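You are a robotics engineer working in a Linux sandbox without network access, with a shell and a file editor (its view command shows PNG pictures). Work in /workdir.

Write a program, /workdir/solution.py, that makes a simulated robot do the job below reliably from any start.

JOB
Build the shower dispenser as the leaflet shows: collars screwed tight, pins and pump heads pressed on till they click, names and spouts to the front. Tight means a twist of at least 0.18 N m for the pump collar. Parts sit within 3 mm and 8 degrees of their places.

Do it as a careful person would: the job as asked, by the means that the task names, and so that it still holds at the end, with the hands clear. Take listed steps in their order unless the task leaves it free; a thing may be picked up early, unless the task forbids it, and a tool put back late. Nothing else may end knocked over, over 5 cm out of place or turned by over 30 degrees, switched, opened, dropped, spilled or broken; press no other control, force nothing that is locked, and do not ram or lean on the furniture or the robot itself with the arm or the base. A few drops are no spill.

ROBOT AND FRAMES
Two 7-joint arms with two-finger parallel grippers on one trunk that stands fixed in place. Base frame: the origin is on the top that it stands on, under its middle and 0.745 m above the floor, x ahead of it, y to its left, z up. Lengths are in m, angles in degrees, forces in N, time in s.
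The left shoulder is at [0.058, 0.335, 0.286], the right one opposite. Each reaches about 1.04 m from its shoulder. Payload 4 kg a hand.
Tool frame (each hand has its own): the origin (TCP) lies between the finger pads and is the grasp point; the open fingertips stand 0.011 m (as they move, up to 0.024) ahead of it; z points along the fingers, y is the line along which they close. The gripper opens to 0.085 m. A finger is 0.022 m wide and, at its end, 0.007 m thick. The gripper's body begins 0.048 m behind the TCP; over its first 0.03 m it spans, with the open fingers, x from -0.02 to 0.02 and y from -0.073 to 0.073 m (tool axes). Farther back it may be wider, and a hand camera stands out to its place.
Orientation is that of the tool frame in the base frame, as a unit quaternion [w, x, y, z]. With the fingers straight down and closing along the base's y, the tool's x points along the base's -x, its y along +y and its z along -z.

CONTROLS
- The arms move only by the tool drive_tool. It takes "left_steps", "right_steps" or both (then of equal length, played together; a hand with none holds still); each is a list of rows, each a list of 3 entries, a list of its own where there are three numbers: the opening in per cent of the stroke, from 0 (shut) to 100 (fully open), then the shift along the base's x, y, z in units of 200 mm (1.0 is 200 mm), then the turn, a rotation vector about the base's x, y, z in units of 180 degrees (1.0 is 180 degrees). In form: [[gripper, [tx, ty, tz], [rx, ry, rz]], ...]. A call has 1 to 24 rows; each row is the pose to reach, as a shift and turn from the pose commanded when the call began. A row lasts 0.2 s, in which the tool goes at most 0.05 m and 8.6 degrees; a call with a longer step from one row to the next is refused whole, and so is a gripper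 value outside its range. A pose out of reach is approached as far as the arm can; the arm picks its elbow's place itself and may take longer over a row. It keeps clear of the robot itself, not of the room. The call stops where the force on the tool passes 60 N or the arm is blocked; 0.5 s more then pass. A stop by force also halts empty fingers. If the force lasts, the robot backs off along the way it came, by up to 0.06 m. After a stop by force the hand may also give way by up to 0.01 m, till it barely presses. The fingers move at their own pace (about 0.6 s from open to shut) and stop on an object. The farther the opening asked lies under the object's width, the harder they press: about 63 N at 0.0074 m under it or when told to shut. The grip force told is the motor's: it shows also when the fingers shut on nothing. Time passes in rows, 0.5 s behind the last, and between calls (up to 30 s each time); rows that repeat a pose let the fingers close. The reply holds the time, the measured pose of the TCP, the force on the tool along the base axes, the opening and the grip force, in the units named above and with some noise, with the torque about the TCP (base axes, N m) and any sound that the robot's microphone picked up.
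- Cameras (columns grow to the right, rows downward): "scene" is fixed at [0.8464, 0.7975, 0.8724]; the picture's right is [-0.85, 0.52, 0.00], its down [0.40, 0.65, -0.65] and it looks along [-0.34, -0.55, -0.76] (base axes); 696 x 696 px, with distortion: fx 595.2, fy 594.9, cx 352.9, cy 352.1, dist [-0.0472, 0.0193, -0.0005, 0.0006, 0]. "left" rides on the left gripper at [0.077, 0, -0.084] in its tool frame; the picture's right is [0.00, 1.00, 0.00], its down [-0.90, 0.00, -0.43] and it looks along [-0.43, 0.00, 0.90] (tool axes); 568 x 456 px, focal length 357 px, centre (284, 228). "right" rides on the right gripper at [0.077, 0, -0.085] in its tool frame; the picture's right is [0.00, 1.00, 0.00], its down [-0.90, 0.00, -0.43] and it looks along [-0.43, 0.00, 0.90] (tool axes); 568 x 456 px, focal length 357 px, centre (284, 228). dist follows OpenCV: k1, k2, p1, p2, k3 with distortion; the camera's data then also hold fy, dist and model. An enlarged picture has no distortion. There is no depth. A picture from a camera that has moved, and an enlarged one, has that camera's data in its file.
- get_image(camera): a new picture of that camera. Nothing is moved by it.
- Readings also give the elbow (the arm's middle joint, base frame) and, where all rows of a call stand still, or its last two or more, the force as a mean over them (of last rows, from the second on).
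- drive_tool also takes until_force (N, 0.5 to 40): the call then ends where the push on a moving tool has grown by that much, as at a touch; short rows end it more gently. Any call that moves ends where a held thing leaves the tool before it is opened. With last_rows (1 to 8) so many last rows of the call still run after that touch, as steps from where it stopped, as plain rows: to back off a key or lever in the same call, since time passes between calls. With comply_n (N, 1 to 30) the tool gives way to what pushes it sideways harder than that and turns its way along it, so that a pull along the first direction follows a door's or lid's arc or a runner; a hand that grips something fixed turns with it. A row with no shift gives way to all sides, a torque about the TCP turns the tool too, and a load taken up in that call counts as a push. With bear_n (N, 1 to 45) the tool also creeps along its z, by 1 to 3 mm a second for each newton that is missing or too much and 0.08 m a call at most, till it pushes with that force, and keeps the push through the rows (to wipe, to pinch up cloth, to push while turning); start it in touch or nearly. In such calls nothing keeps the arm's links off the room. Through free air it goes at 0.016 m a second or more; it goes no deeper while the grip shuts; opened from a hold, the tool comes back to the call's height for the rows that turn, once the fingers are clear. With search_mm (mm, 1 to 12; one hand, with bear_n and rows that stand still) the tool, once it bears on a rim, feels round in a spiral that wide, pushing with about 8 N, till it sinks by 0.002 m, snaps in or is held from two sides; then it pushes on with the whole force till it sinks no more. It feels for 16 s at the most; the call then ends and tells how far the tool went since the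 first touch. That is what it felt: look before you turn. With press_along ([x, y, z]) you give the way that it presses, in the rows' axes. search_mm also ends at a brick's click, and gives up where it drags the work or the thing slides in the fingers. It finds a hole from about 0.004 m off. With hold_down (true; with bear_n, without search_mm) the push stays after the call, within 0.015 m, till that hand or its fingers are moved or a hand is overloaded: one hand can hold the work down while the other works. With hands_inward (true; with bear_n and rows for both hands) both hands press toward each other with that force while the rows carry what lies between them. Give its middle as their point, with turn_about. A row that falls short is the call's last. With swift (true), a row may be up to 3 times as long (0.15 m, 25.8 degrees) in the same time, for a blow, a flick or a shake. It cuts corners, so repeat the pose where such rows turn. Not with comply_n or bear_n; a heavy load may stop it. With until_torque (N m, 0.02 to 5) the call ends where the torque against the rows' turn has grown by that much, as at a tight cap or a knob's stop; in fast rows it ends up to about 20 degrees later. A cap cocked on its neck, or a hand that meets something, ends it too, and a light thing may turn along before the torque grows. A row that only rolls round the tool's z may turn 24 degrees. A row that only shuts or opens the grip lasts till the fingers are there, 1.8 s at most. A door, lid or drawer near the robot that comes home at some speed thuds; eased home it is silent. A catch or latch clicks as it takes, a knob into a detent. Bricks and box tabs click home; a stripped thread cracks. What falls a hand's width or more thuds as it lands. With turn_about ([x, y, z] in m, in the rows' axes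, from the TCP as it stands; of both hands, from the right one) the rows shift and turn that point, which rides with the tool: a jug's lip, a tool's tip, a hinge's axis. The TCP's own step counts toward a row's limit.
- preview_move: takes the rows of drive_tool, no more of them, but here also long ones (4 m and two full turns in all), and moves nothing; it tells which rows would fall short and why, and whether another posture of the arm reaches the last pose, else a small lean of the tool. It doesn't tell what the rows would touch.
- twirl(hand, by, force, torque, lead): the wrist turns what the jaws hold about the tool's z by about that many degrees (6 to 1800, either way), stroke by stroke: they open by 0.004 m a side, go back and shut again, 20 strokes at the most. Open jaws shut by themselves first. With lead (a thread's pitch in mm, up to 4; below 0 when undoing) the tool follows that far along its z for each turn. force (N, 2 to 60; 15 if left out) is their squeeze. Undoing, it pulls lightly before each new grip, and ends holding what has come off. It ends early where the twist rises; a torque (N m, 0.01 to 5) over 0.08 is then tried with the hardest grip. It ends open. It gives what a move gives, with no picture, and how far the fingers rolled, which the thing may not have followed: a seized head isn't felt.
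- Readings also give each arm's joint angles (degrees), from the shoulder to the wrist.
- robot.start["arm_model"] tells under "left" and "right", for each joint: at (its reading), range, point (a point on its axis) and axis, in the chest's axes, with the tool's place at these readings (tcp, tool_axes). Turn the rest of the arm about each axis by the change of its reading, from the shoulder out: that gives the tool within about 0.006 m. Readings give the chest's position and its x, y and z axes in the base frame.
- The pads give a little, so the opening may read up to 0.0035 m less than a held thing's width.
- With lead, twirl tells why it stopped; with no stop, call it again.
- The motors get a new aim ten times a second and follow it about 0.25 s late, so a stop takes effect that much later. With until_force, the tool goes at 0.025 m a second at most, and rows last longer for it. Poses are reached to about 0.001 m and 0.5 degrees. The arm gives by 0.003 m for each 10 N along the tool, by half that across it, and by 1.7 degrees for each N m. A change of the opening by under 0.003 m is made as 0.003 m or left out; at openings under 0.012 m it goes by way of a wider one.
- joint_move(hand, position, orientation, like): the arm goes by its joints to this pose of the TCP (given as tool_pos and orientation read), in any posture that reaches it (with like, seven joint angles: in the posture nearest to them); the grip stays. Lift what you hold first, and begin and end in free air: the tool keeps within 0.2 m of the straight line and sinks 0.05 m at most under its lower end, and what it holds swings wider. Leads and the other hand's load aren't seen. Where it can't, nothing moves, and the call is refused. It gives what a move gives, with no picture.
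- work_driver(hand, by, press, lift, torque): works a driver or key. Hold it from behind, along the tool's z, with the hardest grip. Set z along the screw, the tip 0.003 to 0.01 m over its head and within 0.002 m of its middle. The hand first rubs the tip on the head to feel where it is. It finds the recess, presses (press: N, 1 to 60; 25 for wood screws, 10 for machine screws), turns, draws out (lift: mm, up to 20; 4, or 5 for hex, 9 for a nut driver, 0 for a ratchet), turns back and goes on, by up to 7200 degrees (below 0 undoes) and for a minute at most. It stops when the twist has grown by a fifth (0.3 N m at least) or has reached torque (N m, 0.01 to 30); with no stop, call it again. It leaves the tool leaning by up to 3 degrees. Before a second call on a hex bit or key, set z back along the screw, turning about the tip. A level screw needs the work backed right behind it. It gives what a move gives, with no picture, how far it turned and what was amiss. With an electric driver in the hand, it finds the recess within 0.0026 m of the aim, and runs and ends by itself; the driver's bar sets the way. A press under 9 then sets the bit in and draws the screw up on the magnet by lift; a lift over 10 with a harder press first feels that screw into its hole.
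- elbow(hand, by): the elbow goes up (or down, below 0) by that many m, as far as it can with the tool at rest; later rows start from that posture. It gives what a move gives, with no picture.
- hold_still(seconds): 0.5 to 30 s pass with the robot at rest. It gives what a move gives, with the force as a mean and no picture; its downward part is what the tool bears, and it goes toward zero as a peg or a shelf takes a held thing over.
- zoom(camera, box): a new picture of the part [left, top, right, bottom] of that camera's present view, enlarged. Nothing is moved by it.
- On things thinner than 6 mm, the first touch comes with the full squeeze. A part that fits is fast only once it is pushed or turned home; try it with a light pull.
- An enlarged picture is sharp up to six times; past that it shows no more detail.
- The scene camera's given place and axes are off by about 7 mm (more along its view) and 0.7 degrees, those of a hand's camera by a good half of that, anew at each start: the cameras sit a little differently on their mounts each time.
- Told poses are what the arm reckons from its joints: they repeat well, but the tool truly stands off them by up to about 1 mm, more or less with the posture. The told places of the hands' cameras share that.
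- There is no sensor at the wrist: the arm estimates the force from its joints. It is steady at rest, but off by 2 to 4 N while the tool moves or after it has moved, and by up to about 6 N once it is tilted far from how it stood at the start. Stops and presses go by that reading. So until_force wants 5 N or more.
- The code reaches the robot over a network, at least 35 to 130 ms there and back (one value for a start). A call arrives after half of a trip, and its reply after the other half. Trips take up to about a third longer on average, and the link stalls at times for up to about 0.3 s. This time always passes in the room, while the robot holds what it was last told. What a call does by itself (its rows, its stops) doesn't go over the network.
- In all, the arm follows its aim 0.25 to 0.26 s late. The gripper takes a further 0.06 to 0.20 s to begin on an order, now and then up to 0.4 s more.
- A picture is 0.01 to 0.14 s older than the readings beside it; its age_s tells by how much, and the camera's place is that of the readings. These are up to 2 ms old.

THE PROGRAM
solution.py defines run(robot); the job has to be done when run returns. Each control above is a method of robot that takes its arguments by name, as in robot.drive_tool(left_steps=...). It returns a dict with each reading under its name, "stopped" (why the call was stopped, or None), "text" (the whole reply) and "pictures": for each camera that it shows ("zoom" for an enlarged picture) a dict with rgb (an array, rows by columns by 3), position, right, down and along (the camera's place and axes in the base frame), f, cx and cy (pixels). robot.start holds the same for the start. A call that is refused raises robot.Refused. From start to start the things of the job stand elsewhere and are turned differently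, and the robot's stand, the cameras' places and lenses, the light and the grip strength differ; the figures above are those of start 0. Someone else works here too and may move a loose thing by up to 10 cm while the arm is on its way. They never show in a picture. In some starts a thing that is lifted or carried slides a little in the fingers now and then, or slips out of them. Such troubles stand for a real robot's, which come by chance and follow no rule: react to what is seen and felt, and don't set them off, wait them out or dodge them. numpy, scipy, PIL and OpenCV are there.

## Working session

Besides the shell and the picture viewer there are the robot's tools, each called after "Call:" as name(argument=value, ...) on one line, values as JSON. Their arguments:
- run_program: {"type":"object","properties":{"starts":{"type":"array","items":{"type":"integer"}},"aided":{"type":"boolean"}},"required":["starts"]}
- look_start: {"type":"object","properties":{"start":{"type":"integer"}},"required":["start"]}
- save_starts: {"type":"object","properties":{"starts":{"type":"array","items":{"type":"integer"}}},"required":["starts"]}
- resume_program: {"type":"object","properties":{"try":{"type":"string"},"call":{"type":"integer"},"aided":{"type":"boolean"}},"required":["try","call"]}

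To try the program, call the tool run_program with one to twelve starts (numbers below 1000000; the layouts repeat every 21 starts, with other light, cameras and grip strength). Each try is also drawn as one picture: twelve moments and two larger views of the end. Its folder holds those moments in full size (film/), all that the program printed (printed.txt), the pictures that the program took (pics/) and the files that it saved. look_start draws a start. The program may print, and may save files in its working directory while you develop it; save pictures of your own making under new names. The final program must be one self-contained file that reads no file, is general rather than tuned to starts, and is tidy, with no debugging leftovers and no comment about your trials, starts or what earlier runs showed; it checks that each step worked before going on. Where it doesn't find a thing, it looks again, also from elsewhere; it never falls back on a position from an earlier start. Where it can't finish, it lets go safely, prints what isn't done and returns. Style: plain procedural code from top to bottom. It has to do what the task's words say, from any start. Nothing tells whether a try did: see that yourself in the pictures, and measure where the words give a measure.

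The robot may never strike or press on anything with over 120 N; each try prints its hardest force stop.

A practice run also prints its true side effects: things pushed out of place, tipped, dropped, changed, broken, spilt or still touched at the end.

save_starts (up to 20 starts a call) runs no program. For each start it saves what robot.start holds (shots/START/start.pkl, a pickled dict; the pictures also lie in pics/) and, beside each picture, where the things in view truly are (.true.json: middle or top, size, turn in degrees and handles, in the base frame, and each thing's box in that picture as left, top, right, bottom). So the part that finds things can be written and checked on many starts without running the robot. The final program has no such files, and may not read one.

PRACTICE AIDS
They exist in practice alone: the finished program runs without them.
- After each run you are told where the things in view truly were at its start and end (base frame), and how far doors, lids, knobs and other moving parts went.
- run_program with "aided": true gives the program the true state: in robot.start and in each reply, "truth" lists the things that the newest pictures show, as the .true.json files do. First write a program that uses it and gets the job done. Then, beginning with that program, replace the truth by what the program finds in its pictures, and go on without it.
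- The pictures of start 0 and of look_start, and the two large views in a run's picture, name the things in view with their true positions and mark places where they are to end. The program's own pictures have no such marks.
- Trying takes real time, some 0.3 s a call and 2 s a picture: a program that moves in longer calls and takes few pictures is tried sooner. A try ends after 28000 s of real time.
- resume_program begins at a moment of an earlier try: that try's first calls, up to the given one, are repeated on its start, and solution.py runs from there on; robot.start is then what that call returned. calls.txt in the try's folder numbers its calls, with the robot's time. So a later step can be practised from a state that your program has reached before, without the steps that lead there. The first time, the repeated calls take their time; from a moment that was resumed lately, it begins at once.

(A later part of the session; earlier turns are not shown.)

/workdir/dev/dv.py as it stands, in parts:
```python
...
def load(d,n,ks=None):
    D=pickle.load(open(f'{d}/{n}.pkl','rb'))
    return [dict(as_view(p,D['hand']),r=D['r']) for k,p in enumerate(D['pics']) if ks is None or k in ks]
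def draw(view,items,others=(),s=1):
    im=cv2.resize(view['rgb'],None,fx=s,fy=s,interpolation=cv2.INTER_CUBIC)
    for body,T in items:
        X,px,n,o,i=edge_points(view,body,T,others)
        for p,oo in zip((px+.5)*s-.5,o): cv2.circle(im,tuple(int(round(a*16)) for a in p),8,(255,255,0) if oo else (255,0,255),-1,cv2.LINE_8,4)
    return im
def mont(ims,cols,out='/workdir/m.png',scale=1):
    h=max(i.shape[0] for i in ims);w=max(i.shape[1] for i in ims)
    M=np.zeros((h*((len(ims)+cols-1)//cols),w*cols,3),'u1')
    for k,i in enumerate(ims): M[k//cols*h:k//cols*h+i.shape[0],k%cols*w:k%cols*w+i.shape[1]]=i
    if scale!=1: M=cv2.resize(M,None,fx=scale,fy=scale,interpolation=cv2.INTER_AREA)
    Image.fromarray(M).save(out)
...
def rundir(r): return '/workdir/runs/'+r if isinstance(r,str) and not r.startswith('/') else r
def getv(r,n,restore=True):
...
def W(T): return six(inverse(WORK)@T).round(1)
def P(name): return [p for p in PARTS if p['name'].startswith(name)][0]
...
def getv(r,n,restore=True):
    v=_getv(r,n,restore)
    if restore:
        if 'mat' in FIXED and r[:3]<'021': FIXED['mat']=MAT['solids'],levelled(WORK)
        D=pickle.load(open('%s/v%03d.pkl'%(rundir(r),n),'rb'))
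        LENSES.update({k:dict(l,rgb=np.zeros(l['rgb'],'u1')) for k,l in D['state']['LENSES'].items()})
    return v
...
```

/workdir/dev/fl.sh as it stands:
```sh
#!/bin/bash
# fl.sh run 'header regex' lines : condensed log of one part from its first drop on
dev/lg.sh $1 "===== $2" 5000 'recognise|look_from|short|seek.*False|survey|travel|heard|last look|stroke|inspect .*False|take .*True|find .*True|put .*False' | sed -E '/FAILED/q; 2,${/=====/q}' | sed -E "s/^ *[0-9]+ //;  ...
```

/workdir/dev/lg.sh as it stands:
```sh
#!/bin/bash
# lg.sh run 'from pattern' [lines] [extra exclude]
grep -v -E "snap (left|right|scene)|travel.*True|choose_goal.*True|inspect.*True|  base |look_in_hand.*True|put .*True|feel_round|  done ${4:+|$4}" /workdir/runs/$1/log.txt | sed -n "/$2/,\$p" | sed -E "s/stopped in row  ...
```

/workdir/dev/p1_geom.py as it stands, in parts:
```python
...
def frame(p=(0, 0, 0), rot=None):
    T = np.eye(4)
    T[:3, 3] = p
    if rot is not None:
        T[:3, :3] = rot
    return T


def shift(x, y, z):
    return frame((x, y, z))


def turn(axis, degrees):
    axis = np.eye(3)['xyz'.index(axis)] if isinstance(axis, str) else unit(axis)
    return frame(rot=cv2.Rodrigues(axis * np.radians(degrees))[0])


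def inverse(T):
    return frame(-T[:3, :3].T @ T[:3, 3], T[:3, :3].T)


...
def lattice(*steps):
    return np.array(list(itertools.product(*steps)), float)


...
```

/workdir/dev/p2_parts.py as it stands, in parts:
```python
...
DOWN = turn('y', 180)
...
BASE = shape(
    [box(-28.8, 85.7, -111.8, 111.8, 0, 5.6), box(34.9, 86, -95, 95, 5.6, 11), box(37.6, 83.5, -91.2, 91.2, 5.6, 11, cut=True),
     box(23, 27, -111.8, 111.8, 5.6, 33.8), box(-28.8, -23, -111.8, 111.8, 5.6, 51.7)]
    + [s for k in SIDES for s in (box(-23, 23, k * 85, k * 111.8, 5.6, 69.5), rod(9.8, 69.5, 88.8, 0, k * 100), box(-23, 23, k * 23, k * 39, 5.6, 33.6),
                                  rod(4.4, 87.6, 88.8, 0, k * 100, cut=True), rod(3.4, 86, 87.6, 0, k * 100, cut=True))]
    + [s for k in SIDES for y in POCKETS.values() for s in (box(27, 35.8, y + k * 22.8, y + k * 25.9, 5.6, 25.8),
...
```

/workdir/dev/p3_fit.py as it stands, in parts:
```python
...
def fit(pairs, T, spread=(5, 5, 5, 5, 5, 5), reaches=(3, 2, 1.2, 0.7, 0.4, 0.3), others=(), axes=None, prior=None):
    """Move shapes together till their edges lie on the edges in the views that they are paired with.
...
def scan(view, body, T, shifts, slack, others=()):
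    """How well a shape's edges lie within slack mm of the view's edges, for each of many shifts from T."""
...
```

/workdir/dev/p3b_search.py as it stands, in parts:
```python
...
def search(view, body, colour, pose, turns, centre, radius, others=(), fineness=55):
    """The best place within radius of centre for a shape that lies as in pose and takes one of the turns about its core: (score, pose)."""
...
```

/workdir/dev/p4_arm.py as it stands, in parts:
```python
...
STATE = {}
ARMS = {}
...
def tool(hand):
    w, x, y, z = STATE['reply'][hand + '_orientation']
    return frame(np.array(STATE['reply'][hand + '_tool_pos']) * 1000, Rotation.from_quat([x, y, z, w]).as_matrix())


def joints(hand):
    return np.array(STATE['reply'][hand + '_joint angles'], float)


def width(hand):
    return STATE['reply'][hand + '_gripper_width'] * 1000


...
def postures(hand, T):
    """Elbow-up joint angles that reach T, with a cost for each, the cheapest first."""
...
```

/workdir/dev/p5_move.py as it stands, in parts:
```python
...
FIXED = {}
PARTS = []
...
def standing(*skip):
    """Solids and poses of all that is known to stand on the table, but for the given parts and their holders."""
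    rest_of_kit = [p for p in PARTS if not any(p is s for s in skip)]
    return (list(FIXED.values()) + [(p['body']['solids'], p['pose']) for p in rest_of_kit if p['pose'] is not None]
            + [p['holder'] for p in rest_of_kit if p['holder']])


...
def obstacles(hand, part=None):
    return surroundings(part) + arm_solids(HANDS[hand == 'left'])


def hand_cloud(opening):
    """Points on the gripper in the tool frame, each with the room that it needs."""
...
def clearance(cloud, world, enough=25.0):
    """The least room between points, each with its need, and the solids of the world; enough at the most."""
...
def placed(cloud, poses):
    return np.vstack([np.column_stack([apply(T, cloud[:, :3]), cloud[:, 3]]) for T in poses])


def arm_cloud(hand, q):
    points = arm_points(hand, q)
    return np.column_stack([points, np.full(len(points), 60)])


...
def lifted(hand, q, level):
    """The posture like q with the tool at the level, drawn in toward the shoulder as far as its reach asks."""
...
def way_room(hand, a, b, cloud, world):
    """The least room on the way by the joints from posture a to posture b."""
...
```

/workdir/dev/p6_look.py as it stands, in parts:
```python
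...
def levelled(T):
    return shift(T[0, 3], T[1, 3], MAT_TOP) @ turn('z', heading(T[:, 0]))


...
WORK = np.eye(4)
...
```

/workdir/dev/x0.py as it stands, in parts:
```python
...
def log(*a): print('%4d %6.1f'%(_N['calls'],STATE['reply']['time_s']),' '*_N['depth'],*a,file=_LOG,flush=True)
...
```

```bash
cd /workdir && cat dev/p1_geom.py | sed -n 60,215p; cat dev/p3_fit.py
```

```text
def raised(T, height):
    return shift(0, 0, height) @ T


def gap(A, B):
    """Distance in mm and angle in degrees between two frames."""
    return float(np.linalg.norm(A[:3, 3] - B[:3, 3])), float(np.degrees(np.linalg.norm(rotvec(A[:3, :3] @ B[:3, :3].T))))


# ---------------------------------------------------------------- solids

def box(x0, x1, y0, y1, z0, z1, fillet=0.0, cut=False, edges=True):
    lo, hi = np.minimum([x0, y0, z0], [x1, y1, z1]), np.maximum([x0, y0, z0], [x1, y1, z1])
    return dict(round=False, lo=lo.astype(float), hi=hi.astype(float), fillet=fillet, cut=cut, edges=edges)


def rod(r, z0, z1, x=0.0, y=0.0, fillet=0.0, cut=False, edges=True):
    return dict(box(x - r, x + r, y - r, y + r, z0, z1, fillet, cut, edges), round=True)


HULLS = {}


def bounds(solids):
    """The box round a list of solids."""
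    if id(solids) not in HULLS:
        whole = [s for s in solids if not s['cut']]
        lo, hi = np.min([s['lo'] for s in whole], 0), np.max([s['hi'] for s in whole], 0)
        HULLS[id(solids)] = dict(box(lo[0], hi[0], lo[1], hi[1], lo[2], hi[2]), of=solids)
    return HULLS[id(solids)]


def lattice(*steps):
    return np.array(list(itertools.product(*steps)), float)


CUBE = lattice((0, 1), (0, 1), (0, 1))


def corners(solid, margin=0.0):
    return solid['lo'] - margin + CUBE * (solid['hi'] - solid['lo'] + 2 * margin)


def depth_in(solid, points):
    """How deep the points lie in a solid (below zero: outside)."""
    half = (solid['hi'] - solid['lo']) / 2
    d = np.abs(points - (solid['hi'] + solid['lo']) / 2)
    if solid['round']:
        q = np.stack([np.hypot(d[..., 0], d[..., 1]) - half[0], d[..., 2] - half[2]], -1)
    else:
        q = d - half
    return -np.linalg.norm(np.maximum(q, 0), axis=-1) - np.minimum(q.max(-1), 0)


def filled(solids, points):
    inside = np.zeros(len(points), bool)
    for s in solids:
        hit = depth_in(s, points) > 0
        inside = inside & ~hit if s['cut'] else inside | hit
    return inside


def ray_span(solid, origin, rays, margin):
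    """Where the rays origin + t * ray enter and leave a solid that is shrunk by margin."""
    lo, hi = solid['lo'] + margin, solid['hi'] - margin
    safe = np.where(np.abs(rays) < 1e-9, 1e-9, rays)
    a, b = (lo - origin) / safe, (hi - origin) / safe
    near, far = np.minimum(a, b), np.maximum(a, b)
    if not solid['round']:
        return near.max(1), far.min(1)
    o, d = origin[:2] - (lo[:2] + hi[:2]) / 2, safe[:, :2]
    dd, od = (d * d).sum(1), d @ o
    root = od ** 2 - dd * (o @ o - ((hi[0] - lo[0]) / 2) ** 2)
    reach = np.sqrt(np.maximum(root, 0))
    enter, leave = np.maximum((-od - reach) / dd, near[:, 2]), np.minimum((-od + reach) / dd, far[:, 2])
    return enter, np.where(root > 0, leave, enter - 1)


def hidden(solids, eye, points, margin=0.25):
    """Which points the solids hide from the eye; all in the solids' frame."""
    rays = points - eye
    cuts = [ray_span(s, eye, rays, -abs(margin)) for s in solids if s['cut']]
    out = np.zeros(len(points), bool)
    for s in solids:
        if not s['cut']:
            enter, leave = ray_span(s, eye, rays, margin + (0.42 * s['fillet'] if margin > 0 else 0))
            leave = np.minimum(leave, 1)
            for a, b in cuts + cuts[::-1]:
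                enter = np.where((a <= enter) & (b > enter), b, enter)
            out |= (enter < leave) & (leave > 0)
    return out


def shape(solids, step=2.0, keep=None):
    """Solids with samples of their edges: place, tangent, the normals of both faces, and radius."""
    rows, eye = [], np.eye(3)

    def add(points, tangent, n1, n2, radius, side=0):
        columns = [np.broadcast_to(v, points.shape) for v in (points, tangent, n1, n2)]
        rows.append(np.column_stack(columns + [np.full(len(points), radius), np.full(len(points), side)]))

    def spread(a, b):
        n = max(int((b - a) / step + 0.37), 1)
        return a + (b - a) * (np.arange(n) + 0.5) / n

    for s in solids:
        if not s['edges']:
            continue
        middle, half, f = (s['lo'] + s['hi']) / 2, (s['hi'] - s['lo']) / 2, s['fillet']
        sign = -1 if s['cut'] else 1
        if s['round']:
            phi = np.linspace(0, 2 * np.pi, max(int(6.3 * half[0] / step + 0.37), 16), endpoint=False)
            out = np.column_stack([np.cos(phi), np.sin(phi), 0 * phi])
            for end in (-1, 1):
                add(middle + out * (half[0] - f) + eye[2] * end * (half[2] - f), np.cross(eye[2], out), out * sign, eye[2] * end, f)
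                if not s['cut']:
                    add(middle + np.outer(spread(f - half[2], half[2] - f), eye[2]), eye[2], eye[0], eye[1], half[0], end)
            continue
        for k in range(3):
            i, j = (k + 1) % 3, (k + 2) % 3
            for a in (-1, 1):
                for b in (-1, 1):
                    corner = middle + eye[i] * a * (half[i] - f) + eye[j] * b * (half[j] - f)
                    flip = [sign if axis != 2 else 1 for axis in (i, j)]
                    add(corner + np.outer(spread(f - half[k], half[k] - f), eye[k]), eye[k], eye[i] * a * flip[0], eye[j] * b * flip[1], f)
    rows = np.vstack(rows)
    P, n1, n2, radius, side = rows[:, :3], rows[:, 6:9], rows[:, 9:12], rows[:, 12:13], rows[:, 13]
    corner = P + radius * (n1 + n2)
    quarters = [filled(solids, corner + 0.2 * (a * n1 + b * n2)) for a, b in ((-1, -1), (-1, 1), (1, -1), (1, 1))]
    real = (side != 0) | (quarters[0] & ~quarters[1] & ~quarters[2] & ~quarters[3])
    if keep is not None:
        real &= keep(P)
    rows = rows[real]
    lo, hi = bounds(solids)['lo'], bounds(solids)['hi']
    return dict(solids=solids, P=rows[:, :3], T=rows[:, 3:6], n1=rows[:, 6:9], n2=rows[:, 9:12], radius=rows[:, 12], side=rows[:, 13],
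                own=np.ones(len(rows), bool), lo=lo, hi=hi, core=(lo + hi) / 2)


def skin(solids, step):
    """Points all over the faces of the solids."""
    points = []
    for s in solids:
        if not s['cut']:
            half = (s['hi'] - s['lo']) / 2
            u = np.stack(np.meshgrid(*[np.linspace(-1, 1, int(2 * h / step) + 2) for h in half]), -1).reshape(-1, 3)
            u = u[np.abs(u).max(1) == 1]
            if s['round']:
                u[:, :2] = unit(u[:, :2]) * np.abs(u[:, :2]).max(1, keepdims=True)
            points.append(s['lo'] + half * (1 + u))
    return np.vstack(points)
# ---------------------------------------------------------------- fitting shapes to pictures

EYES = {}


def as_view(picture, name):
    u, _, vt = np.linalg.svd(np.column_stack([picture['right'], picture['down'], picture['along']]))
    rgb = np.asarray(picture['rgb'])
    return dict(name=name, told=frame(np.array(picture['position']) * 1000, u @ vt), f=picture['f'],
                centre=np.array([picture['cx'], picture['cy']]) - 0.5, rgb=rgb,
                soft=cv2.GaussianBlur(np.sqrt(rgb.astype(np.float32) + 12) * 20, (0, 0), 0.8), blockers=[], like={}, mat=np.zeros((0, 2)), cast=0)


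def camera(view):
    return view['told'] @ EYES.get(view['name'], np.eye(4))


def project(view, points):
    c = apply(inverse(camera(view)), points)
    return c[..., :2] / np.maximum(c[..., 2:], 1e-3) * view['f'] + view['centre']


def on_level(view, pixels, z):
    """Where the rays through these pixels meet the level z."""
    C = camera(view)
    flat = (np.asarray(pixels, float) - view['centre']) / view['f']
    rays = np.concatenate([flat, np.ones_like(flat[..., :1])], -1) @ C[:3, :3].T
    return C[:3, 3] + rays * (z - C[2, 3]) / np.minimum(rays[..., 2:], -1e-3)


def in_picture(view, pixels, border=2):
    h, w = view['rgb'].shape[:2]
    return (pixels[..., 0] > border) & (pixels[..., 0] < w - 1 - border) & (pixels[..., 1] > border) & (pixels[..., 1] < h - 1 - border)


def sample(image, pixels):
    flat = pixels.reshape(-1, 2).astype(np.float32)
    flat = np.vstack([flat, np.zeros((-len(flat) % 1000, 2), np.float32)]).reshape(-1, 1000, 2)
    values = cv2.remap(image, flat, None, cv2.INTER_LINEAR, borderMode=cv2.BORDER_REPLICATE)
    return values.reshape((-1,) + image.shape[2:])[:pixels[..., 0].size].reshape(pixels.shape[:-1] + image.shape[2:])


def covered(view, points, others=(), margin=0.25):
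    """Which points the fingers or the other shapes hide in this view."""
    eye, out = camera(view)[:3, 3], np.zeros(len(points), bool)
    for solids, T in list(view['blockers']) + list(others):
        back = inverse(T)
        origin, local = apply(back, eye), apply(back, points)
        near = hidden([bounds(solids)], origin, local, min(margin, 0))
        if near.any():
            out[near] |= hidden(solids, origin, local[near], margin)
    return out


def seen_edges(body, eye, every=1):
    """The edge samples that a shape turns to the eye: points, tangents, outward ways and outline flags, in its own frame."""
    P, tangent, n1, n2, radius, side = (body[k][::every] for k in ('P', 'T', 'n1', 'n2', 'radius', 'side'))
    toward = unit(eye - P)
    across = unit(np.cross(tangent, toward))
    face1, face2 = (n1 * toward).sum(1) > 0, (n2 * toward).sum(1) > 0
    outline = (face1 != face2) | (side != 0)
    across *= np.where(side != 0, side, np.sign((across * (n1 + n2)).sum(1)) + 0.0)[:, None]
    ok = (outline | (face1 & face2 & (radius < 0.9))) & (np.abs((tangent * toward).sum(1)) < 0.97)
    points = P + radius[:, None] * np.where(outline[:, None], across, unit(n1 + n2))
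    ok[ok] = ~hidden(body['solids'], eye, points[ok])
    return points[ok], tangent[ok], across[ok], (outline & body['own'][::every])[ok], np.flatnonzero(ok)


def edge_points(view, body, T, others=()):
    """The visible edge samples of a shape at pose T: points, pixels, outward picture normals and outline flags."""
    local, tangent, across, outline, index = seen_edges(body, apply(inverse(T), camera(view)[:3, 3]))
    X = apply(T, local)
    pixels = project(view, X)
    ok = in_picture(view, pixels, 3)
    ok[ok] = ~covered(view, X[ok], others)
    X, pixels = X[ok], pixels[ok]
    along = project(view, X + 0.1 * tangent[ok] @ T[:3, :3].T) - pixels
    normal = unit(np.column_stack([-along[:, 1], along[:, 0]]))
    outward = ((project(view, X + 0.1 * across[ok] @ T[:3, :3].T) - pixels) * normal).sum(1)
    return X, pixels, normal * np.where(outward < 0, -1, 1)[:, None], outline[ok], index[ok]


def find_edges(view, pixels, normal, reach):
    """Offset along each normal of the likeliest edge within reach pixels, and its strength."""
    steps = np.arange(-int(reach) - 3, int(reach) + 4)
    along = np.column_stack([-normal[:, 1], normal[:, 0]])
    line = pixels[:, None] + steps[:, None] * normal[:, None]
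    profile = sum(sample(view['soft'], line + k * along[:, None]) for k in (-1.5, 0, 1.5)) / 3
    slope = np.linalg.norm(profile[:, 2:] - profile[:, :-2], axis=2) / 2
    left, middle, right = slope[:, :-2], slope[:, 1:-1], slope[:, 2:]
    offset = steps[2:-2] + 0.5 * (left - right) / np.minimum(left - 2 * middle + right, -1e-6)
    worth = np.where((middle > left) & (middle >= right), middle ** 0.7 * np.exp(-np.minimum((offset / reach) ** 2, 20)), 0)
    best, rows = worth.argmax(1), np.arange(len(pixels))
    found = worth[rows, best] > 0
    return np.where(found, offset[rows, best], 0), np.where(found, middle[rows, best], 0)


def edge_rows(view, body, T, reach, others=()):
    """For each visible edge sample: its point, the way that it would move, how far (mm), and a weight."""
    X, pixels, normal, _, index = edge_points(view, body, T, others)
    if len(X) == 0:
        return X, X, np.zeros(0), np.zeros(0), index
    C = camera(view)
    local = apply(inverse(C), X)
    scale = view['f'] / local[:, 2]
    reach = max(reach * np.median(scale), 1.2)
    offset, strength = find_edges(view, pixels, normal, reach)
    way = np.column_stack([normal, -(normal * local[:, :2]).sum(1) / local[:, 2]]) @ C[:3, :3].T
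    weight = np.clip((strength - 1.5) / 6, 0, 1) / (1 + (offset / (0.4 * reach)) ** 2) ** 2
    return X, way, offset / scale, weight, index


def fit(pairs, T, spread=(5, 5, 5, 5, 5, 5), reaches=(3, 2, 1.2, 0.7, 0.4, 0.3), others=(), axes=None, prior=None):
    """Move shapes together till their edges lie on the edges in the views that they are paired with.

    spread tells how far it may be from prior along and about the given axes (mm, degrees).
    Gives the pose, the share of its visible edges that were found, and their number.
    """
    prior = T if prior is None else prior
    basis = np.kron(np.eye(2), np.eye(3) if axes is None else axes[:3, :3])
    sigma = np.maximum(np.r_[spread[:3], np.radians(spread[3:])], 1e-6)
    share, count = 0.0, 0
    for reach in reaches:
        X, way, error, weight, _ = (np.concatenate(c) for c in zip(*[edge_rows(v, body, T, reach, others) for v, body in pairs]))
        count = len(X)
        if count < 8:
            return T, 0.0, count
        J = np.column_stack([way, np.cross(X - T[:3, 3], way)]) @ basis
        off = np.r_[T[:3, 3] - prior[:3, 3], rotvec(T[:3, :3] @ prior[:3, :3].T)] @ basis
        w = weight / (0.35 + 0.5 * reach) ** 2
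        step = np.linalg.solve(J.T @ (J * w[:, None]) + np.diag(sigma ** -2), J.T @ (w * error) - off / sigma ** 2)
        T = nudge(T, basis @ step)
        share = float(np.mean(np.minimum(weight * 2.5, 1)))
    return T, share, count


def fair_shares(normal):
    """Weights under which the few edge samples that run one way count nearly as much as the many that run another."""
    return 1 / (((normal @ normal.T) ** 8).sum(1) + 0.1 * len(normal))


def scan(view, body, T, shifts, slack, others=()):
    """How well a shape's edges lie within slack mm of the view's edges, for each of many shifts from T."""
    X, _, normal, _, _ = edge_points(view, body, T, others)
    if len(X) < 10:
        return np.zeros(len(shifts))
    X, normal = X[::len(X) // 200 + 1], normal[::len(X) // 200 + 1]
    reach = round(max(slack * view['f'] / np.median(np.linalg.norm(X - camera(view)[:3, 3], axis=1)), 1))
    if reach not in view['like']:
        view['like'][reach] = cv2.GaussianBlur(view['soft'], (0, 0), reach / 2)
    image, at = view['like'][reach], project(view, X + shifts[:, None])
    across, along = (np.linalg.norm(sample(image, at + reach * way) - sample(image, at - reach * way), axis=2)
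                     for way in (normal, normal[:, ::-1] * [-1, 1]))
    lift = np.maximum(across - along - 2, 0)
    return np.average(lift / (lift + 12), 1, fair_shares(normal))


def align(view, body, T, step, yaws=(0,), others=()):
    """The best of the poses that lie up to six steps aside from T and are turned by one of yaws."""
    core, shifts = apply(T, body['core']), step * lattice(range(-6, 7), range(-6, 7), [0])
    turned = [shift(*core) @ turn('z', yaw) @ shift(*-core) @ T for yaw in yaws]
    scores = np.array([scan(view, body, U, shifts, step, others) for U in turned])
    row, column = np.unravel_index(scores.argmax(), scores.shape)
    return shift(*shifts[column]) @ turned[row]
```

```bash
cd /workdir && dev/fl.sh 022_start17 'locking bar' 40; echo; dev/fl.sh 022_start6 'drip trough' 24;dev/fl.sh 022_start6 'drip grid' 40
```

```text
658 ===== locking bar
658 plan locking bar (left, 4.3, 52, W[ 177 2.4 31 -179 -0. 100], W[ 0. -0. 111 180 0. 90 ], 0.0, False)
667 inspected 0.60 way0 W[179 3.5 8.9 0.1 0.1 11]
670 examined 0.72 0.72 way0 W[179 3.2 8.8 0.1 0.1 11 ]
684 seek locking bar left arr(15, 3) 0.77 True -> True
684 plan locking bar None
692 inspected 0.75 way0 W[181 2.4 -2.5 0.1 0. 9.3]
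696 examined 0.57 0.88 way-1 W[ 178 2.1 10 -176 -6.5 10]
713 plan locking bar None
719 inspected 0.70 way-1 W[ 178 2.9 10 -177 0.1 10]
722 examined 0.89 0.89 way-1 W[ 178 2.5 12 -177 -2.3 10]
724 plan locking bar None
724 plan head green (left, 2.7, 42, W[ 90 175 27 -179 0.1 30], W[ 32 -207 27 -179 0.1 30 ], 0.0, True)
734 inspected 0.97 way0 W[ 89 174 -0.4 0. 0.1 0.1]
734 plan head green (left, 2.5, 42, W[ 89 174 27 -179 0.1 30], W[ 32 -207 27 -179 0.1 30 ], 0.0, True)
756 make_room locking bar -> True
756 plan locking bar None
764 inspected 0.65 way-1 W[ 177 3.1 13 -177 -10 9.7]
767 examined 0.89 0.89 way-1 W[ 178 2.1 11 -176 -8.3 9.9]
769 plan locking bar None
775 inspected 0.71 way-1 W[ 178 2.6 11 -176 0.2 10]
779 examined 0.89 0.89 way-1 W[ 178 2.7 12 -177 -2.2 10]
781 plan locking bar None
781 plan second pin (left, 2.3, 31, W[ 208 186 26 -179 -0. 14], W[ 7.5 -328 26 -179 0. 60 ], 0.0, True)
795 inspected 0.90 way1 W[ 200 186 6.9 178 88 -166]
795 plan second pin (left, 2.4, 31, W[ 207 188 26 -179 1.3 15 ], W[ 7.5 -328 26 -179 0. 60 ], 0.0, True)
808 INJECT second pin swing u0.13 W[ 202 97 78 160 88 -177 ]
810 make_room locking bar -> True
810 plan locking bar None
819 inspected 0.72 way-1 W[ 179 2.5 12 -176 -0.2 10]
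822 examined 0.92 0.92 way-1 W[ 178 2.5 12 -176 -1. 10]
824 plan locking bar None
830 inspected 0.69 way-1 W[ 179 1.4 14 -175 -1.4 10]
833 examined 0.88 0.88 way-1 W[ 178 2.2 12 -176 0.5 10]
836 plan locking bar None
836 make_room locking bar -> False
836 FAILED locking bar W[ 178 2.2 12 -176 0.5 10]

46 ===== drip trough
46 plan drip trough (left, 3.3, 19, W[ 53 -248 31 -179 -0. 90 ], W[ 80 12 37 180 0. 90 ], 0.0, False)
100 inspected 0.99 way0 W[ 33 -260 0.1 0. -0.1 -180 ]
100 plan drip trough (left, 2.7, 19, W[ 53 -248 32 -179 0. 90 ], W[ 80 12 37 180 0. 90 ], 0.0, False)
112 INJECT drip trough swing u0.14 W[ 45 -219 102 0.2 -0.2 -179]
113 MOVED drip trough [ 45 -220 110] -> [ 50 -219 8.] tilt 0 0
123 TRUTH unknown drip trough [ 50 -219 8.] 45 0 off 99
123 seek drip trough scene arr(28, 3) 0.72 True -> True
123 plan drip trough (left, 3.2, 19, W[ 30 -207 31 -180 -0. 90], W[ 80 -12 37 180 0. -90 ], 0.0, False)
136 inspected 0.99 way0 W[ 50 -219 -0. -0. -0. -179]
140 examined 0.98 0.98 way0 W[ 50 -219 -0.1 -0. -0. -179]
143 plan drip trough (left, 3.3, 19, W[ 30 -207 31 -180 -0. 90], W[ 80 -12 37 180 0. -90 ], 0.0, False)
178 measured W[60 0.1 6.2 -0.1 -0. 0.1] 0.98
178 ===== drip grid
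178 ===== drip grid
178 plan drip grid (left, 4.3, 52, W[ 107 -260 34 179 -0. -89], W[ 60 0. 43 -180 0. -90 ], 1.5, False)
186 inspected 0.93 way0 W[ 107 -260 0.1 0.1 -0.1 -179]
186 plan drip grid (left, 4.3, 52, W[ 107 -267 34 179 -0.1 -89], W[ 60 -7. 43 -180 0. -90 ], 1.5, False)
190 MOVED drip grid [ 108 -259 11] -> [ 72 -210 11] tilt 0 0
191 TRUTH unknown drip grid [ 72 -209 11] 46 0 off 62
192 take drip grid leg -> False
192 plan drip grid (left, 4.8, 52, W[ 107 -253 34 -179 0.1 90], W[ 60 -7. 43 -180 0. -90 ], 1.5, False)
206 inspected 0.03 way0 W[ 107 -256 0.1 0.1 -0.1 -179]
209 examined 0.04 0.04 way0 W[ 108 -256 -0.2 0.1 -0.1 -178]
212 seek drip grid left arr(15, 3) 0.72 True -> True
212 plan drip grid (left, 4.3, 52, W[ 71 -208 34 -179 0. 91 ], W[ 60 0. 43 180 0. 90 ], 1.5, False)
217 inspected 0.93 way0 W[ 70 -208 -0.1 -0.1 -0.1 -179]
221 examined 0.95 0.95 way0 W[ 71 -208 -0.1 -0.1 -0. -179 ]
224 plan drip grid (left, 4.3, 52, W[ 71 -208 34 180 -0.1 91 ], W[ 60 0. 43 180 0. 90 ], 1.5, False)
237 INJECT drip grid swing u0.77 W[ 72 -53 63 0.2 -0.1 -179]
238 MOVED locking bar [155 0. 13] -> [159 0. 13] tilt 0 0
238 MOVED drip grid [ 72 -53 74] -> [109 -57 18] tilt 0 90
247 TRUTH unknown drip grid [109 -57 18] 44 90 off 99
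247 seek drip grid scene arr(6, 3) 0.72 True -> True
247 plan drip grid (left, 10.0, 37, W[109 -43 42 179 -45 -90], W[ 50 -274 100 -179 45 90], 0.0, True)
334 inspected 0.90 way2 W[ 120 -57 17 12 89 -168]
338 examined 0.86 0.91 way2 W[ 98 -56 17 -176 89 -177]
341 plan drip grid (left, 9.7, 37, W[109 -42 42 179 -45 -90], W[ 25 -174 100 179 45 -90], 0.0, True)
372 REFUSED joint_move it found no way there; nothing moved
387 plan drip grid (right, 14.1, 52, W[ 49 -149 110 -180 -75 180 ], W[ 60 24 43 -180 15 90 ], 6.5, False)
389 plan drip grid (right, 14.1, 52, W[ 49 -149 110 180 75 -0. ], W[ 60 -24 43 -180 -15 90 ], 5.9, False)
389 plan drip grid (right, 25.4, 52, W[ 51 -149 64 -180 -75 180 ], W[ 60 -21 44 -180 15 90 ], 5.2, False)
389 plan drip grid (right, 13.2, 52, W[ 44 -149 57 180 45 -0. ], W[ 55 -328 29 179 -45 -89], 0.0, True)
389 plan drip grid (right, 14.8, 52, W[ 39 -149 165 -180 -60 180 ], W[ 55 -220 24 -179 30 90], 1.3, True)
389 plan drip grid (left, 14.9, 52, W[ 46 -149 98 180 30 -0. ], W[ 55 -287 31 179 -60 -89], 0.0, True)
420 plan drip grid (right, 16.0, 52, W[ 44 -149 161 180 45 -0. ], W[ 55 -224 29 179 -45 -89], 0.0, True)
420 plan drip grid (left, 6.2, 37, W[ 25 -160 175 179 -0. -90 ], W[ 51 -310 175 179 -0. -90 ], 0.0, True)
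452 plan drip grid (left, 5.6, 52, W[ 31 -149 166 180 0.2 -0. ], W[ 56 -299 166 180 0.2 -0. ], 0.0, True)
454 plan drip grid (left, 6.0, 37, W[ 25 -138 175 -179 0. 90 ], W[ 51 -288 175 -179 0. 90 ], 0.0, True)
457 plan drip grid (left, 7.0, 52, W[ 31 -149 166 -180 -0.2 180 ], W[ 56 -299 166 -180 -0.2 180 ], 0.0, True)
461 plan drip grid (right, 7.6, 37, W[ 25 -138 175 -179 0. 90 ], W[ 51 -288 175 -179 0. 90 ], 0.0, True)
466 plan drip grid (right, 7.0, 52, W[ 31 -149 166 -180 -0.2 180 ], W[ 56 -299 166 -180 -0.2 180 ], 0.0, True)
470 plan drip grid (right, 7.4, 52, W[ 23 -149 174 180 0.2 -0. ], W[ 48 -299 174 180 0.2 -0. ], 0.0, True)
470 plan drip grid (right, 8.0, 37, W[ 25 -138 175 179 -0. -90 ], W[ 51 -288 175 179 -0. -90 ], 0.0, True)
```

```bash
cd /workdir && grep -v -E "snap|recognise" runs/022_start6/log.txt | awk '$2>=341 && $2<=480' | head -64 | cut -c1-200 | sed -E "s/ of the / /; s/  +/ /g"
```

```text
 179 341.4 plan drip grid ('left', '9.7', 37.0, 'W[109.5 -42.9 42.8 179.6 -45. -90.9]', 'W[ 25.7 -174.8 100.1 179.8 45. -90.2]', '0.0', True) cpu18.5
 182 363.5 last look 0.9091061924941318 0.7602739726027398 (0.24771661568780845, 0.22026872577512116)
 186 369.4 take drip grid leg -> True cpu0.1
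 188 372.6 REFUSED joint_move it found no way there; nothing moved
 191 379.3 travel left W[ 25.8 -175. 140. 179.8 45. -90.2] drip grid -> True cpu1.3
 193 380.4 look_in_hand drip grid left -> True cpu0.0
 193 380.4 choose_goal drip grid leg True -> True cpu0.0
 195 383.8 short -0.1810349005037324
 198 387.1 put drip grid leg -> True cpu1.4
 198 387.1 plan drip grid ('right', '14.1', 52.0, 'W[ 49.3 -149.7 110.8 -180. -75.2 180. ]', 'W[ 60.4 24.9 43.1 -180. 15. 90. ]', '6.5', False) cpu1.3
 199 389.6 travel left W[-568.8 223. 419.8 -179.8 -0.1 115.1] -> False cpu0.3
 199 389.6 plan drip grid ('right', '14.1', 52.0, 'W[ 49.3 -149.7 110.8 180. 75.2 -0. ]', 'W[ 60.4 -24.9 43.1 -180. -15. 90. ]', '5.9', False) cpu1.2
 199 389.6 travel left W[-568.8 223. 419.8 -179.8 -0.1 115.1] -> False cpu0.3
 199 389.6 plan drip grid ('right', '25.4', 52.0, 'W[ 51. -149.7 64. -180. -75.2 180. ]', 'W[ 60.4 -21.9 44.9 -180. 15. 90. ]', '5.2', False) cpu27.0
 199 389.6 travel left W[-568.8 223. 419.8 -179.8 -0.1 115.1] -> False cpu0.3
 199 389.6 plan drip grid ('right', '13.2', 52.0, 'W[ 44.3 -149.7 57.2 180. 45.2 -0. ]', 'W[ 55.1 -328.4 29.2 179.8 -45. -89.8]', '0.0', True) cpu32.3
 199 389.6 travel left W[-568.8 223. 419.8 -179.8 -0.1 115.1] -> False cpu0.3
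 199 389.6 plan drip grid ('right', '14.8', 52.0, 'W[ 39.6 -149.7 165.4 -180. -60.2 180. ]', 'W[ 55.1 -220.3 24.2 -179.8 30. 90.1]', '1.3', True) cpu5.5
 199 389.6 travel left W[-568.8 223. 419.8 -179.8 -0.1 115.1] -> False cpu0.3
 199 389.6 plan drip grid ('left', '14.9', 52.0, 'W[ 46.6 -149.7 98.7 180. 30.2 -0. ]', 'W[ 55.1 -287. 31.4 179.7 -60. -89.7]', '0.0', True) cpu5.2
 200 420.8 travel left W[ 81.8 -149.7 159.2 180. 30.2 -0. ] -> False cpu0.3
 200 420.8 plan drip grid ('right', '16.0', 52.0, 'W[ 44.6 -149.7 161.2 180. 45.2 -0. ]', 'W[ 55.1 -224.4 29.2 179.8 -45. -89.8]', '0.0', True) cpu5.3
 200 420.8 travel left W[-568.8 223. 419.8 -179.8 -0.1 115.1] -> False cpu0.3
 200 420.8 plan drip grid ('left', '6.2', 37.0, 'W[ 25.9 -160.7 175.9 179.8 -0. -90. ]', 'W[ 51.1 -310.7 175.8 179.8 -0. -90. ]', '0.0', True) cpu43.5
 201 452.1 travel left W[ 26.1 -160.7 245.9 179.8 -0. -90. ] -> False cpu0.3
 201 452.1 plan drip grid ('left', '5.6', 52.0, 'W[ 31.4 -149.7 166.8 180. 0.2 -0. ]', 'W[ 56.5 -299.7 166.7 180. 0.2 -0. ]', '0.0', True) cpu1.2
 202 454.6 travel left W[ 31.6 -149.7 236.8 180. 0.2 -0. ] -> False cpu0.3
 202 454.6 plan drip grid ('left', '6.0', 37.0, 'W[ 25.9 -138.7 175.9 -179.8 0. 90. ]', 'W[ 51.1 -288.7 175.8 -179.8 0. 90. ]', '0.0', True) cpu1.6
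 203 457.8 travel left W[ 26.1 -138.7 245.9 -179.8 0. 90. ] -> False cpu0.4
 203 457.8 plan drip grid ('left', '7.0', 52.0, 'W[ 31.4 -149.7 166.8 -180. -0.2 180. ]', 'W[ 56.5 -299.7 166.7 -180. -0.2 180. ]', '0.0', True) cpu2.3
 204 461.5 travel left W[ 31.6 -149.7 236.8 -180. -0.2 180. ] -> False cpu0.3
 204 461.5 plan drip grid ('right', '7.6', 37.0, 'W[ 25.9 -138.7 175.9 -179.8 0. 90. ]', 'W[ 51.1 -288.7 175.8 -179.8 0. 90. ]', '0.0', True) cpu3.2
 205 466.0 travel left W[-568.8 223. 419.8 -179.8 -0.1 115.1] -> False cpu0.3
 205 466.0 plan drip grid ('right', '7.0', 52.0, 'W[ 31.4 -149.7 166.8 -180. -0.2 180. ]', 'W[ 56.5 -299.7 166.7 -180. -0.2 180. ]', '0.0', True) cpu2.7
 206 470.1 travel left W[-568.8 223. 419.8 -179.8 -0.1 115.1] -> False cpu0.3
 206 470.1 plan drip grid ('right', '7.4', 52.0, 'W[ 23.4 -149.7 174.8 180. 0.2 -0. ]', 'W[ 48.6 -299.7 174.7 180. 0.2 -0. ]', '0.0', True) cpu3.1
 206 470.1 travel left W[-568.8 223. 419.8 -179.8 -0.1 115.1] -> False cpu0.3
 206 470.1 plan drip grid ('right', '8.0', 37.0, 'W[ 25.9 -138.7 175.9 179.8 -0. -90. ]', 'W[ 51.1 -288.7 175.8 179.8 -0. -90. ]', '0.0', True) cpu3.8
 207 478.6 travel left W[-568.8 223. 419.8 -179.8 -0.1 115.1] -> False cpu0.3
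 207 478.6 plan drip grid ('right', '9.6', 37.0, 'W[ 25.7 -122.7 99.7 -179.8 30. 90.1]', 'W[ 50.8 -272.7 99.7 -179.8 30. 90.1]', '0.0', True) cpu4.9
 207 478.6 travel left W[-568.8 223. 419.8 -179.8 -0.1 115.1] -> False cpu0.3
 207 478.6 plan drip grid ('left', '9.6', 37.0, 'W[ 25.7 -122.7 99.7 179.8 -30. -89.9]', 'W[ 50.8 -272.7 99.7 179.8 -30. -89.9]', '0.0', True) cpu5.0
```

```bash
cd /workdir && awk '$1>=190 && $1<=193' runs/022_start6/log.txt | grep snap; grep -A22 "^199 " runs/022_start6/texts.txt | grep -E "^199|left_joint|left_tool|left_ori|stopped|left_gripper_w" | cut -c1-200
cat > /tmp/a.py <<'E'
exec(open('/workdir/dev/dv.py').read())
import re,ast
def setcall(r,n):
    b=re.search(r'\n%d \w+ \{.*?(?=\n\d+ [a-z_]+ \{)'%n,open(rundir(r)+'/texts.txt').read(),re.S)[0]
    STATE['reply']=dict(STATE['reply'],**{k:ast.literal_eval(x) for k,x in re.findall(r'\n((?:left|right)_[a-z_ ]+): (.*)',b)})
v=getv('022_start6',int(sys.argv[1]));setcall('022_start6',199)
g=P('drip grid');g['pose']=WORK@shift(25.7,-174.8,100.1)@frame([0,0,0],Rotation.from_euler('xyz',[179.8,45,-90.2],degrees=True).as_matrix())@g['grip']
hand='left'
print(joints(hand),W(tool(hand)),W(g['pose']))
world=obstacles(hand);start=joints(hand);cloud=hand_cloud(width(hand))[::3]
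shoulder = ARMS[hand]['shoulder']
T = shift(shoulder[0], shoulder[1], 430) @ turn('z', 70 * np.sign(shoulder[1])) @ shift(340, 0, 0) @ turn('z', 180) @ DOWN
options,costs=postures(hand,T);print(options[:4],costs[:4])
for up in (0,180,220,270,330,400,480):
    a=lifted(hand,start,up);b=lifted(hand,options[0],up)
    print(up,a.round(),'%.0f %.0f %.0f'%(way_room(hand,start,a,cloud,world),way_room(hand,a,b,cloud,world),way_room(hand,b,options[0],cloud,world)))
for k,w in enumerate(world):
    c=clearance(arm_cloud(hand,start),[w],30),clearance(placed(cloud,[tool(hand)]),[w],30)
    if min(c)<30: print(k,len(world),c,W(w[1]))
E
python /tmp/a.py $(awk '$1==193' runs/022_start6/log.txt | grep snap | tail -1 | sed -E 's/.*#([0-9]+).*/\1/')
```

```text
 193  380.4   snap left #75 f360
199 drive_tool {} time_s: 389.6
left_tool_pos: [0.2792, -0.0885, 0.1619]
left_orientation: [0.353, -0.354, 0.854, 0.146]
left_gripper_width: 0.0256
left_joint angles: [89.7, 49.3, 11.8, 76.0, 26.8, 84.3, 45.5]
[89.7 49.3 11.8 76.  26.8 84.3 45.5] [  25.8 -225.   149.9  179.8   44.9  -90. ] [  15.2 -149.5   86.2   90.1   -0.    89.9]
[[ -70.13    3.73    0.1    80.08   -0.02   96.18    0.23]
 [ -10.92    4.79   66.46   81.6    -4.43   96.46    6.8 ]
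 [-124.16   10.57  -66.19   78.66    9.72   96.93  -10.48]
 [  38.09  -13.3    92.1    81.74   13.41   97.55  -14.15]] [0.62 0.74 0.78 1.11]
0 [90. 49. 12. 76. 27. 84. 46.] -2 -2 25
180 [90. 48. 12. 75. 27. 86. 47.] -3 -3 25
220 [90. 45. 12. 73. 27. 91. 49.] -4 -3 25
270 [90. 42. 12. 69. 28. 97. 53.] -5 -2 25
330 [ 90.  40.  13.  62.  29. 104.  58.] -9 2 25
400 [ 89.  39.  14.  51.  32. 114.  66.] -15 4 25
480 [ 88.  41.  15.  32.  36. 127.  78.] -100 10 25
33 39 (27.089940684206795, 30.0) [-234.4 -360.4  -11.2    0.1    0.1   45.1]
34 39 (-0.3225063368014389, 30.0) [-234.4 -360.4  -11.2    0.1    0.1   45.1]
35 39 (22.254912104337023, 30.0) [-234.4 -360.4  -11.2    0.1    0.1   45.1]
36 39 (19.34542423142294, 30.0) [-234.4 -360.4  -11.2    0.1    0.1   45.1]
37 39 (-2.4834084560348586, 30.0) [-234.4 -360.4  -11.2    0.1    0.1   45.1]
```

```bash
cd /workdir && cat > /tmp/a.py <<'E'
import re,glob,numpy as np
np.set_printoptions(precision=1,suppress=True,linewidth=170)
for d in sorted(glob.glob('/workdir/runs/02[12]_*')):
    A=[np.array(m[1].split(),float) for l in open(d+'/log.txt') if (m:=re.search(r' base \[(.*)\]',l))]
    if not A: continue
    A=np.array(A);C=np.cumsum(A,0)
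    import pickle
    Ws=[]
    for f in sorted(glob.glob(d+'/v*.pkl'))[12::2]:
        w=pickle.load(open(f,'rb'))['state']['WORK']
        if not Ws or abs(w-Ws[-1]).max()>0: Ws.append(w)
    Ws=Ws[1:];P=np.array([(np.linalg.inv(Ws[0])@w)[:3,3] for w in Ws]);m=np.median(P,0)
    print(d[-12:],len(P),'median',m,'p90',np.percentile(abs(P-m),90,axis=0),'max',abs(P-m).max(0),'first/last third',np.median(P[:len(P)//3],0),np.median(P[-len(P)//3:],0))
E
python /tmp/a.py
```

```text
/021_start12 44 median [ 0.  -0.  -0.3] p90 [0.5 0.5 0.5] max [1.5 4.1 1. ] first/last third [ 0.  -0.2 -0.2] [ 0.1 -0.  -0.5]
/021_start13 44 median [0.3 0.5 0.1] p90 [0.7 0.8 0.8] max [2.5 3.  1. ] first/last third [ 0.3 -0.   0.1] [-0.1  0.5  0. ]
/021_start15 45 median [ 0.4 -0.5  0.1] p90 [0.7 0.5 0.5] max [1.  3.6 1.3] first/last third [ 0.3 -0.4  0.1] [ 0.6 -0.7 -0.1]
/021_start17 45 median [-0.4 -0.4 -0.1] p90 [0.3 0.3 0.6] max [0.5 0.5 1. ] first/last third [-0.5 -0.4 -0. ] [-0.4 -0.4 -0.3]
/021_start19 46 median [0.7 0.8 0.7] p90 [0.7 1.1 0.7] max [1.5 3.5 1.3] first/last third [0.6 0.8 0.7] [0.9 0.7 0.7]
s/021_start5 10 median [ 0.1 -0.1  0. ] p90 [0.3 0.4 0.3] max [0.4 0.6 0.4] first/last third [ 0.2  0.1 -0.2] [ 0.  -0.4  0.2]
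s/022_start0 51 median [ 0.2 -0.4 -0.1] p90 [1.2 1.4 0.5] max [3.7 3.  1.4] first/last third [ 0.  -0.3  0. ] [ 1.   0.1 -0.1]
/022_start12 41 median [-0.2  0.3 -0.1] p90 [0.5 0.5 0.4] max [0.6 0.9 0.7] first/last third [-0.1  0.2 -0.1] [-0.2  0.3 -0.3]
/022_start15 45 median [ 0.  -0.5  0.2] p90 [2.1 1.8 0.6] max [2.3 2.5 0.9] first/last third [-0.5 -1.6  0.1] [1.6 0.1 0.2]
/022_start16 48 median [-0.6  0.4  0.1] p90 [0.6 0.6 0.6] max [0.9 1.6 0.8] first/last third [-0.3  0.5  0.1] [-0.6  0.  -0.1]
/022_start17 39 median [ 0.7 -0.2  0.5] p90 [0.5 0.3 0.5] max [0.7 0.5 0.8] first/last third [ 0.8 -0.3  0.5] [ 0.8 -0.   0.5]
/022_start19 5 median [ 0.  -3.5  0.6] p90 [1.2 2.3 0.6] max [1.3 3.5 0.6] first/last third [ 0. -0. -0.] [ 0.6 -3.5  1. ]
s/022_start4 49 median [-0.3  0.9  0.2] p90 [0.6 0.7 0.5] max [0.7 0.9 0.6] first/last third [0.2 0.4 0.3] [-0.4  0.9  0.1]
s/022_start5 41 median [ 0.2 -1.2 -0.1] p90 [1.4 1.3 0.8] max [1.7 3.5 1.3] first/last third [-1.1 -1.4 -0.6] [ 0.2 -1.   0.2]
s/022_start6 2 median [ 0.2 -0.  -0.1] p90 [0.2 0.  0.1] max [0.2 0.  0.1] first/last third [nan nan nan] [ 0.4 -0.1 -0.3]
s/022_start9 29 median [0.7 1.5 0.1] p90 [1.7 2.  0.7] max [2.1 5.  1.3] first/last third [0.7 0.5 0. ] [1.6 0.6 0.3]
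numpy/_core/fromnumeric.py:3860: RuntimeWarning: Mean of empty slice.
  return _methods._mean(a, axis=axis, dtype=dtype,
numpy/_core/_methods.py:136: RuntimeWarning: invalid value encountered in divide
  ret = um.true_divide(
```

```bash
cd /workdir && cat > dev/tb.py <<'E'
exec(open('/workdir/dev/dv.py').read())
import re
def dispenser(kinds):
    pieces = [(BASE, np.eye(4))] + [(p['body'], inverse(WORK) @ p['pose']) for p in PARTS if p['done'] and p['kind'] in kinds]
    whole = {key: np.concatenate([body[key] for body, _ in pieces]) for key in ('radius', 'side', 'own')}
    whole.update({key: np.vstack([body[key] @ T[:3, :3].T + T[:3, 3] * (key == 'P') for body, T in pieces]) for key in ('P', 'T', 'n1', 'n2')})
    return dict(BASE, **whole)
def sb(views,in_hand,kinds,pen=0.01):
    body=dispenser(kinds)
    others = [thing for thing in standing() if thing is not FIXED['base']] + list(in_hand)
    level, shifts = levelled(WORK), 0.5 * lattice(range(-7, 8), range(-7, 8), [0])
    scores = np.mean([scan(view, body, level, shifts, 0.5, others) for view in views], 0) - pen * np.linalg.norm(shifts, axis=1)
    S=shift(*shifts[scores.argmax()]) @ level
    others=[(s,S@inverse(WORK)@U) for s,U in others[:len(others)-len(in_hand)]]+list(in_hand)
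    return fit([(view, body) for view in views], S, (3, 3, 1.5, 0.15, 0.15, 1), (1.2, 1, 0.8, 0.6, 0.5, 0.4), others)[0]
if __name__=='__main__':
  for r in sys.argv[1:]:
    L=open(rundir(r)+'/log.txt').read().split('\n');res=[];hdr=''
    for i,l in enumerate(L):
        if '=====' in l: hdr=l.split('=====')[1]
        if ' base [' in l:
            ids=[]
            for m in L[max(i-9,0):i][::-1]:
                k=re.search(r'snap (left|right) #(\d+)',m)
                if k: ids.append(int(k[2]))
                elif 'look_in_hand' not in m and 'TRUTH' not in m: break
            ids=ids[::-1][-3:]
            if len(ids)<2: continue
            views=[getv(r,n,False) for n in ids[:-1]]+[getv(r,ids[-1])]
            if not P('locking')['done']: continue
            ih=[(p['body']['solids'],views[-1]['tool']@p['grip']) for p in PARTS if p['grip'] is not None]
            res.append((hdr,ids,[sb(views,ih,k) for k in ((),('bar','pin'),('bar','pin','bottle'))]))
    ref=res[0][2][0];A=np.array([[(inverse(ref)@T)[:3,3] for T in x[2]] for x in res]);m=np.median(A,0)
    print(r,len(A),'rms',np.sqrt(((A-m)**2).mean(0)).round(2).tolist(),'max',np.abs(A-m).max(0).round(1).tolist())
    for x,a in zip(res,A):
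        if np.abs(a-m).max()>2: print('   ',x[0],x[1],(a-m).round(1).tolist())
E
(python dev/tb.py 021_start12 021_start13 021_start15 022_start0 > /tmp/o1 2>&1 &  python dev/tb.py 021_start19 022_start9 022_start5 021_start17 > /tmp/o2 2>&1; wait); cat /tmp/o1 /tmp/o2
```

```text
021_start12 27 rms [[0.4, 0.26, 0.38], [0.33, 0.36, 0.29], [0.29, 0.27, 0.36]] max [[1.2, 0.6, 1.2], [0.8, 1.3, 1.0], [0.7, 0.6, 1.0]]
021_start13 27 rms [[0.53, 0.34, 0.38], [0.52, 0.38, 0.35], [0.49, 0.36, 0.28]] max [[1.4, 0.8, 0.9], [1.3, 0.8, 1.0], [1.3, 0.8, 0.7]]
021_start15 28 rms [[0.51, 0.35, 0.55], [0.36, 0.32, 0.38], [0.34, 0.32, 0.45]] max [[1.1, 0.7, 1.4], [1.0, 0.9, 1.1], [0.9, 0.8, 1.1]]
022_start0 30 rms [[0.95, 0.86, 0.4], [0.9, 0.89, 0.37], [0.94, 0.86, 0.32]] max [[2.4, 1.5, 1.3], [2.1, 1.6, 0.9], [2.2, 1.7, 0.8]]
     first pin [173, 174] [[-2.0, -0.2, 0.3], [-1.9, -0.2, 0.4], [-2.0, -0.2, 0.5]]
     pump of the green bottle [189, 190] [[-2.4, -1.2, -0.2], [-2.1, -1.0, -0.9], [-2.2, -1.2, -0.5]]
021_start19 28 rms [[0.39, 0.71, 0.44], [0.91, 0.61, 0.29], [0.47, 0.55, 0.32]] max [[1.0, 1.5, 1.4], [4.4, 1.5, 0.6], [1.5, 1.2, 0.9]]
     second pin [207, 208] [[-0.5, -1.5, 0.3], [-4.4, -0.7, -0.2], [-1.5, -0.9, -0.1]]
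022_start9 6 rms [[1.0, 2.59, 0.33], [0.68, 2.46, 0.3], [0.78, 1.98, 0.6]] max [[2.3, 5.2, 0.5], [1.2, 4.9, 0.4], [1.4, 4.7, 0.8]]
     pump of the green bottle [235, 236] [[0.4, 5.2, -0.4], [-0.3, 4.9, 0.2], [-1.4, 4.7, -0.2]]
     pump of the green bottle [237, 238] [[-2.3, 3.5, 0.5], [-0.1, 3.4, 0.4], [-1.2, 1.0, 0.8]]
022_start5 23 rms [[0.25, 0.49, 0.42], [0.34, 0.72, 0.53], [0.28, 0.73, 0.42]] max [[0.6, 1.2, 0.8], [1.0, 2.4, 1.7], [0.8, 2.4, 1.1]]
     first pin [198, 199] [[0.0, -0.2, -0.4], [-0.3, -2.4, -0.4], [-0.2, -2.4, 0.0]]
021_start17 27 rms [[0.18, 0.2, 0.48], [0.19, 0.15, 0.27], [0.19, 0.15, 0.25]] max [[0.4, 0.5, 1.0], [0.4, 0.4, 0.8], [0.4, 0.4, 0.6]]
```

```bash
cd /workdir && for r in 021_start12 021_start13 021_start15 021_start19 022_start5; do echo $r; grep -E " base \[|=====" runs/$r/log.txt | awk '/=====/{h=$0;next} {s=$0; sub(/.*\[/,"",s); sub(/\]/,"",s); split(s,a," "); if (a[1]^2+a[2]^2>5) print h, "|", $0}' | sed -E 's/ +/ /g' | cut -c1-150; done
cat > /tmp/a.py <<'E'
exec(open('/workdir/dev/tb.py').read().split("if __name__")[0])
ims=[]
r='022_start9'
getv(r,234);ref=WORK.copy()
for n in (235,236):
  v=getv(r,n,False);body=dispenser(('bar','pin','bottle'))
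  for dy in (0,5):
    U=ref@shift(0,dy,0)
    ims.append(draw(v,[(body,U)],[(s,U@inverse(WORK)@T) for s,T in standing() if s is not FIXED['base'][0]],1.5))
mont(ims,2)
E
python /tmp/a.py
```

```text
021_start12
 301 398.2 ===== locking bar | 320 419.7 base [ 0.3 -3.6 0. -0. -0. 0.3]
 301 398.2 ===== locking bar | 331 430.6 base [ 0.1 3.8 -0.2 0.2 -0. -0. ]
021_start13
 328 446.4 ===== locking bar | 347 468.1 base [ 2.5 2.9 -1. -0.1 0. 0.1]
 328 446.4 ===== locking bar | 358 479.1 base [-2. -2.9 1.3 0.1 -0.1 -0.1]
021_start15
 300 399.1 ===== locking bar | 319 420.6 base [-0. 3.7 -0.3 0.1 -0. -0. ]
 300 399.1 ===== locking bar | 330 431.6 base [ 0. -3.6 -0.4 -0.1 0.2 0.1]
021_start19
 398 547.1 ===== locking bar | 417 568.3 base [ 1.5 -3.5 -0.3 -0. 0. 0.1]
 398 547.1 ===== locking bar | 428 579.3 base [-1.3 3.9 -0.2 0.1 -0.1 0. ]
022_start5
 489 801.9 ===== locking bar | 506 819.4 base [ 0.2 -3.3 -0.9 0.2 -0.1 -0.1]
 489 801.9 ===== locking bar | 517 829.7 base [-0.4 3.1 1. -0.1 0.2 -0. ]
```

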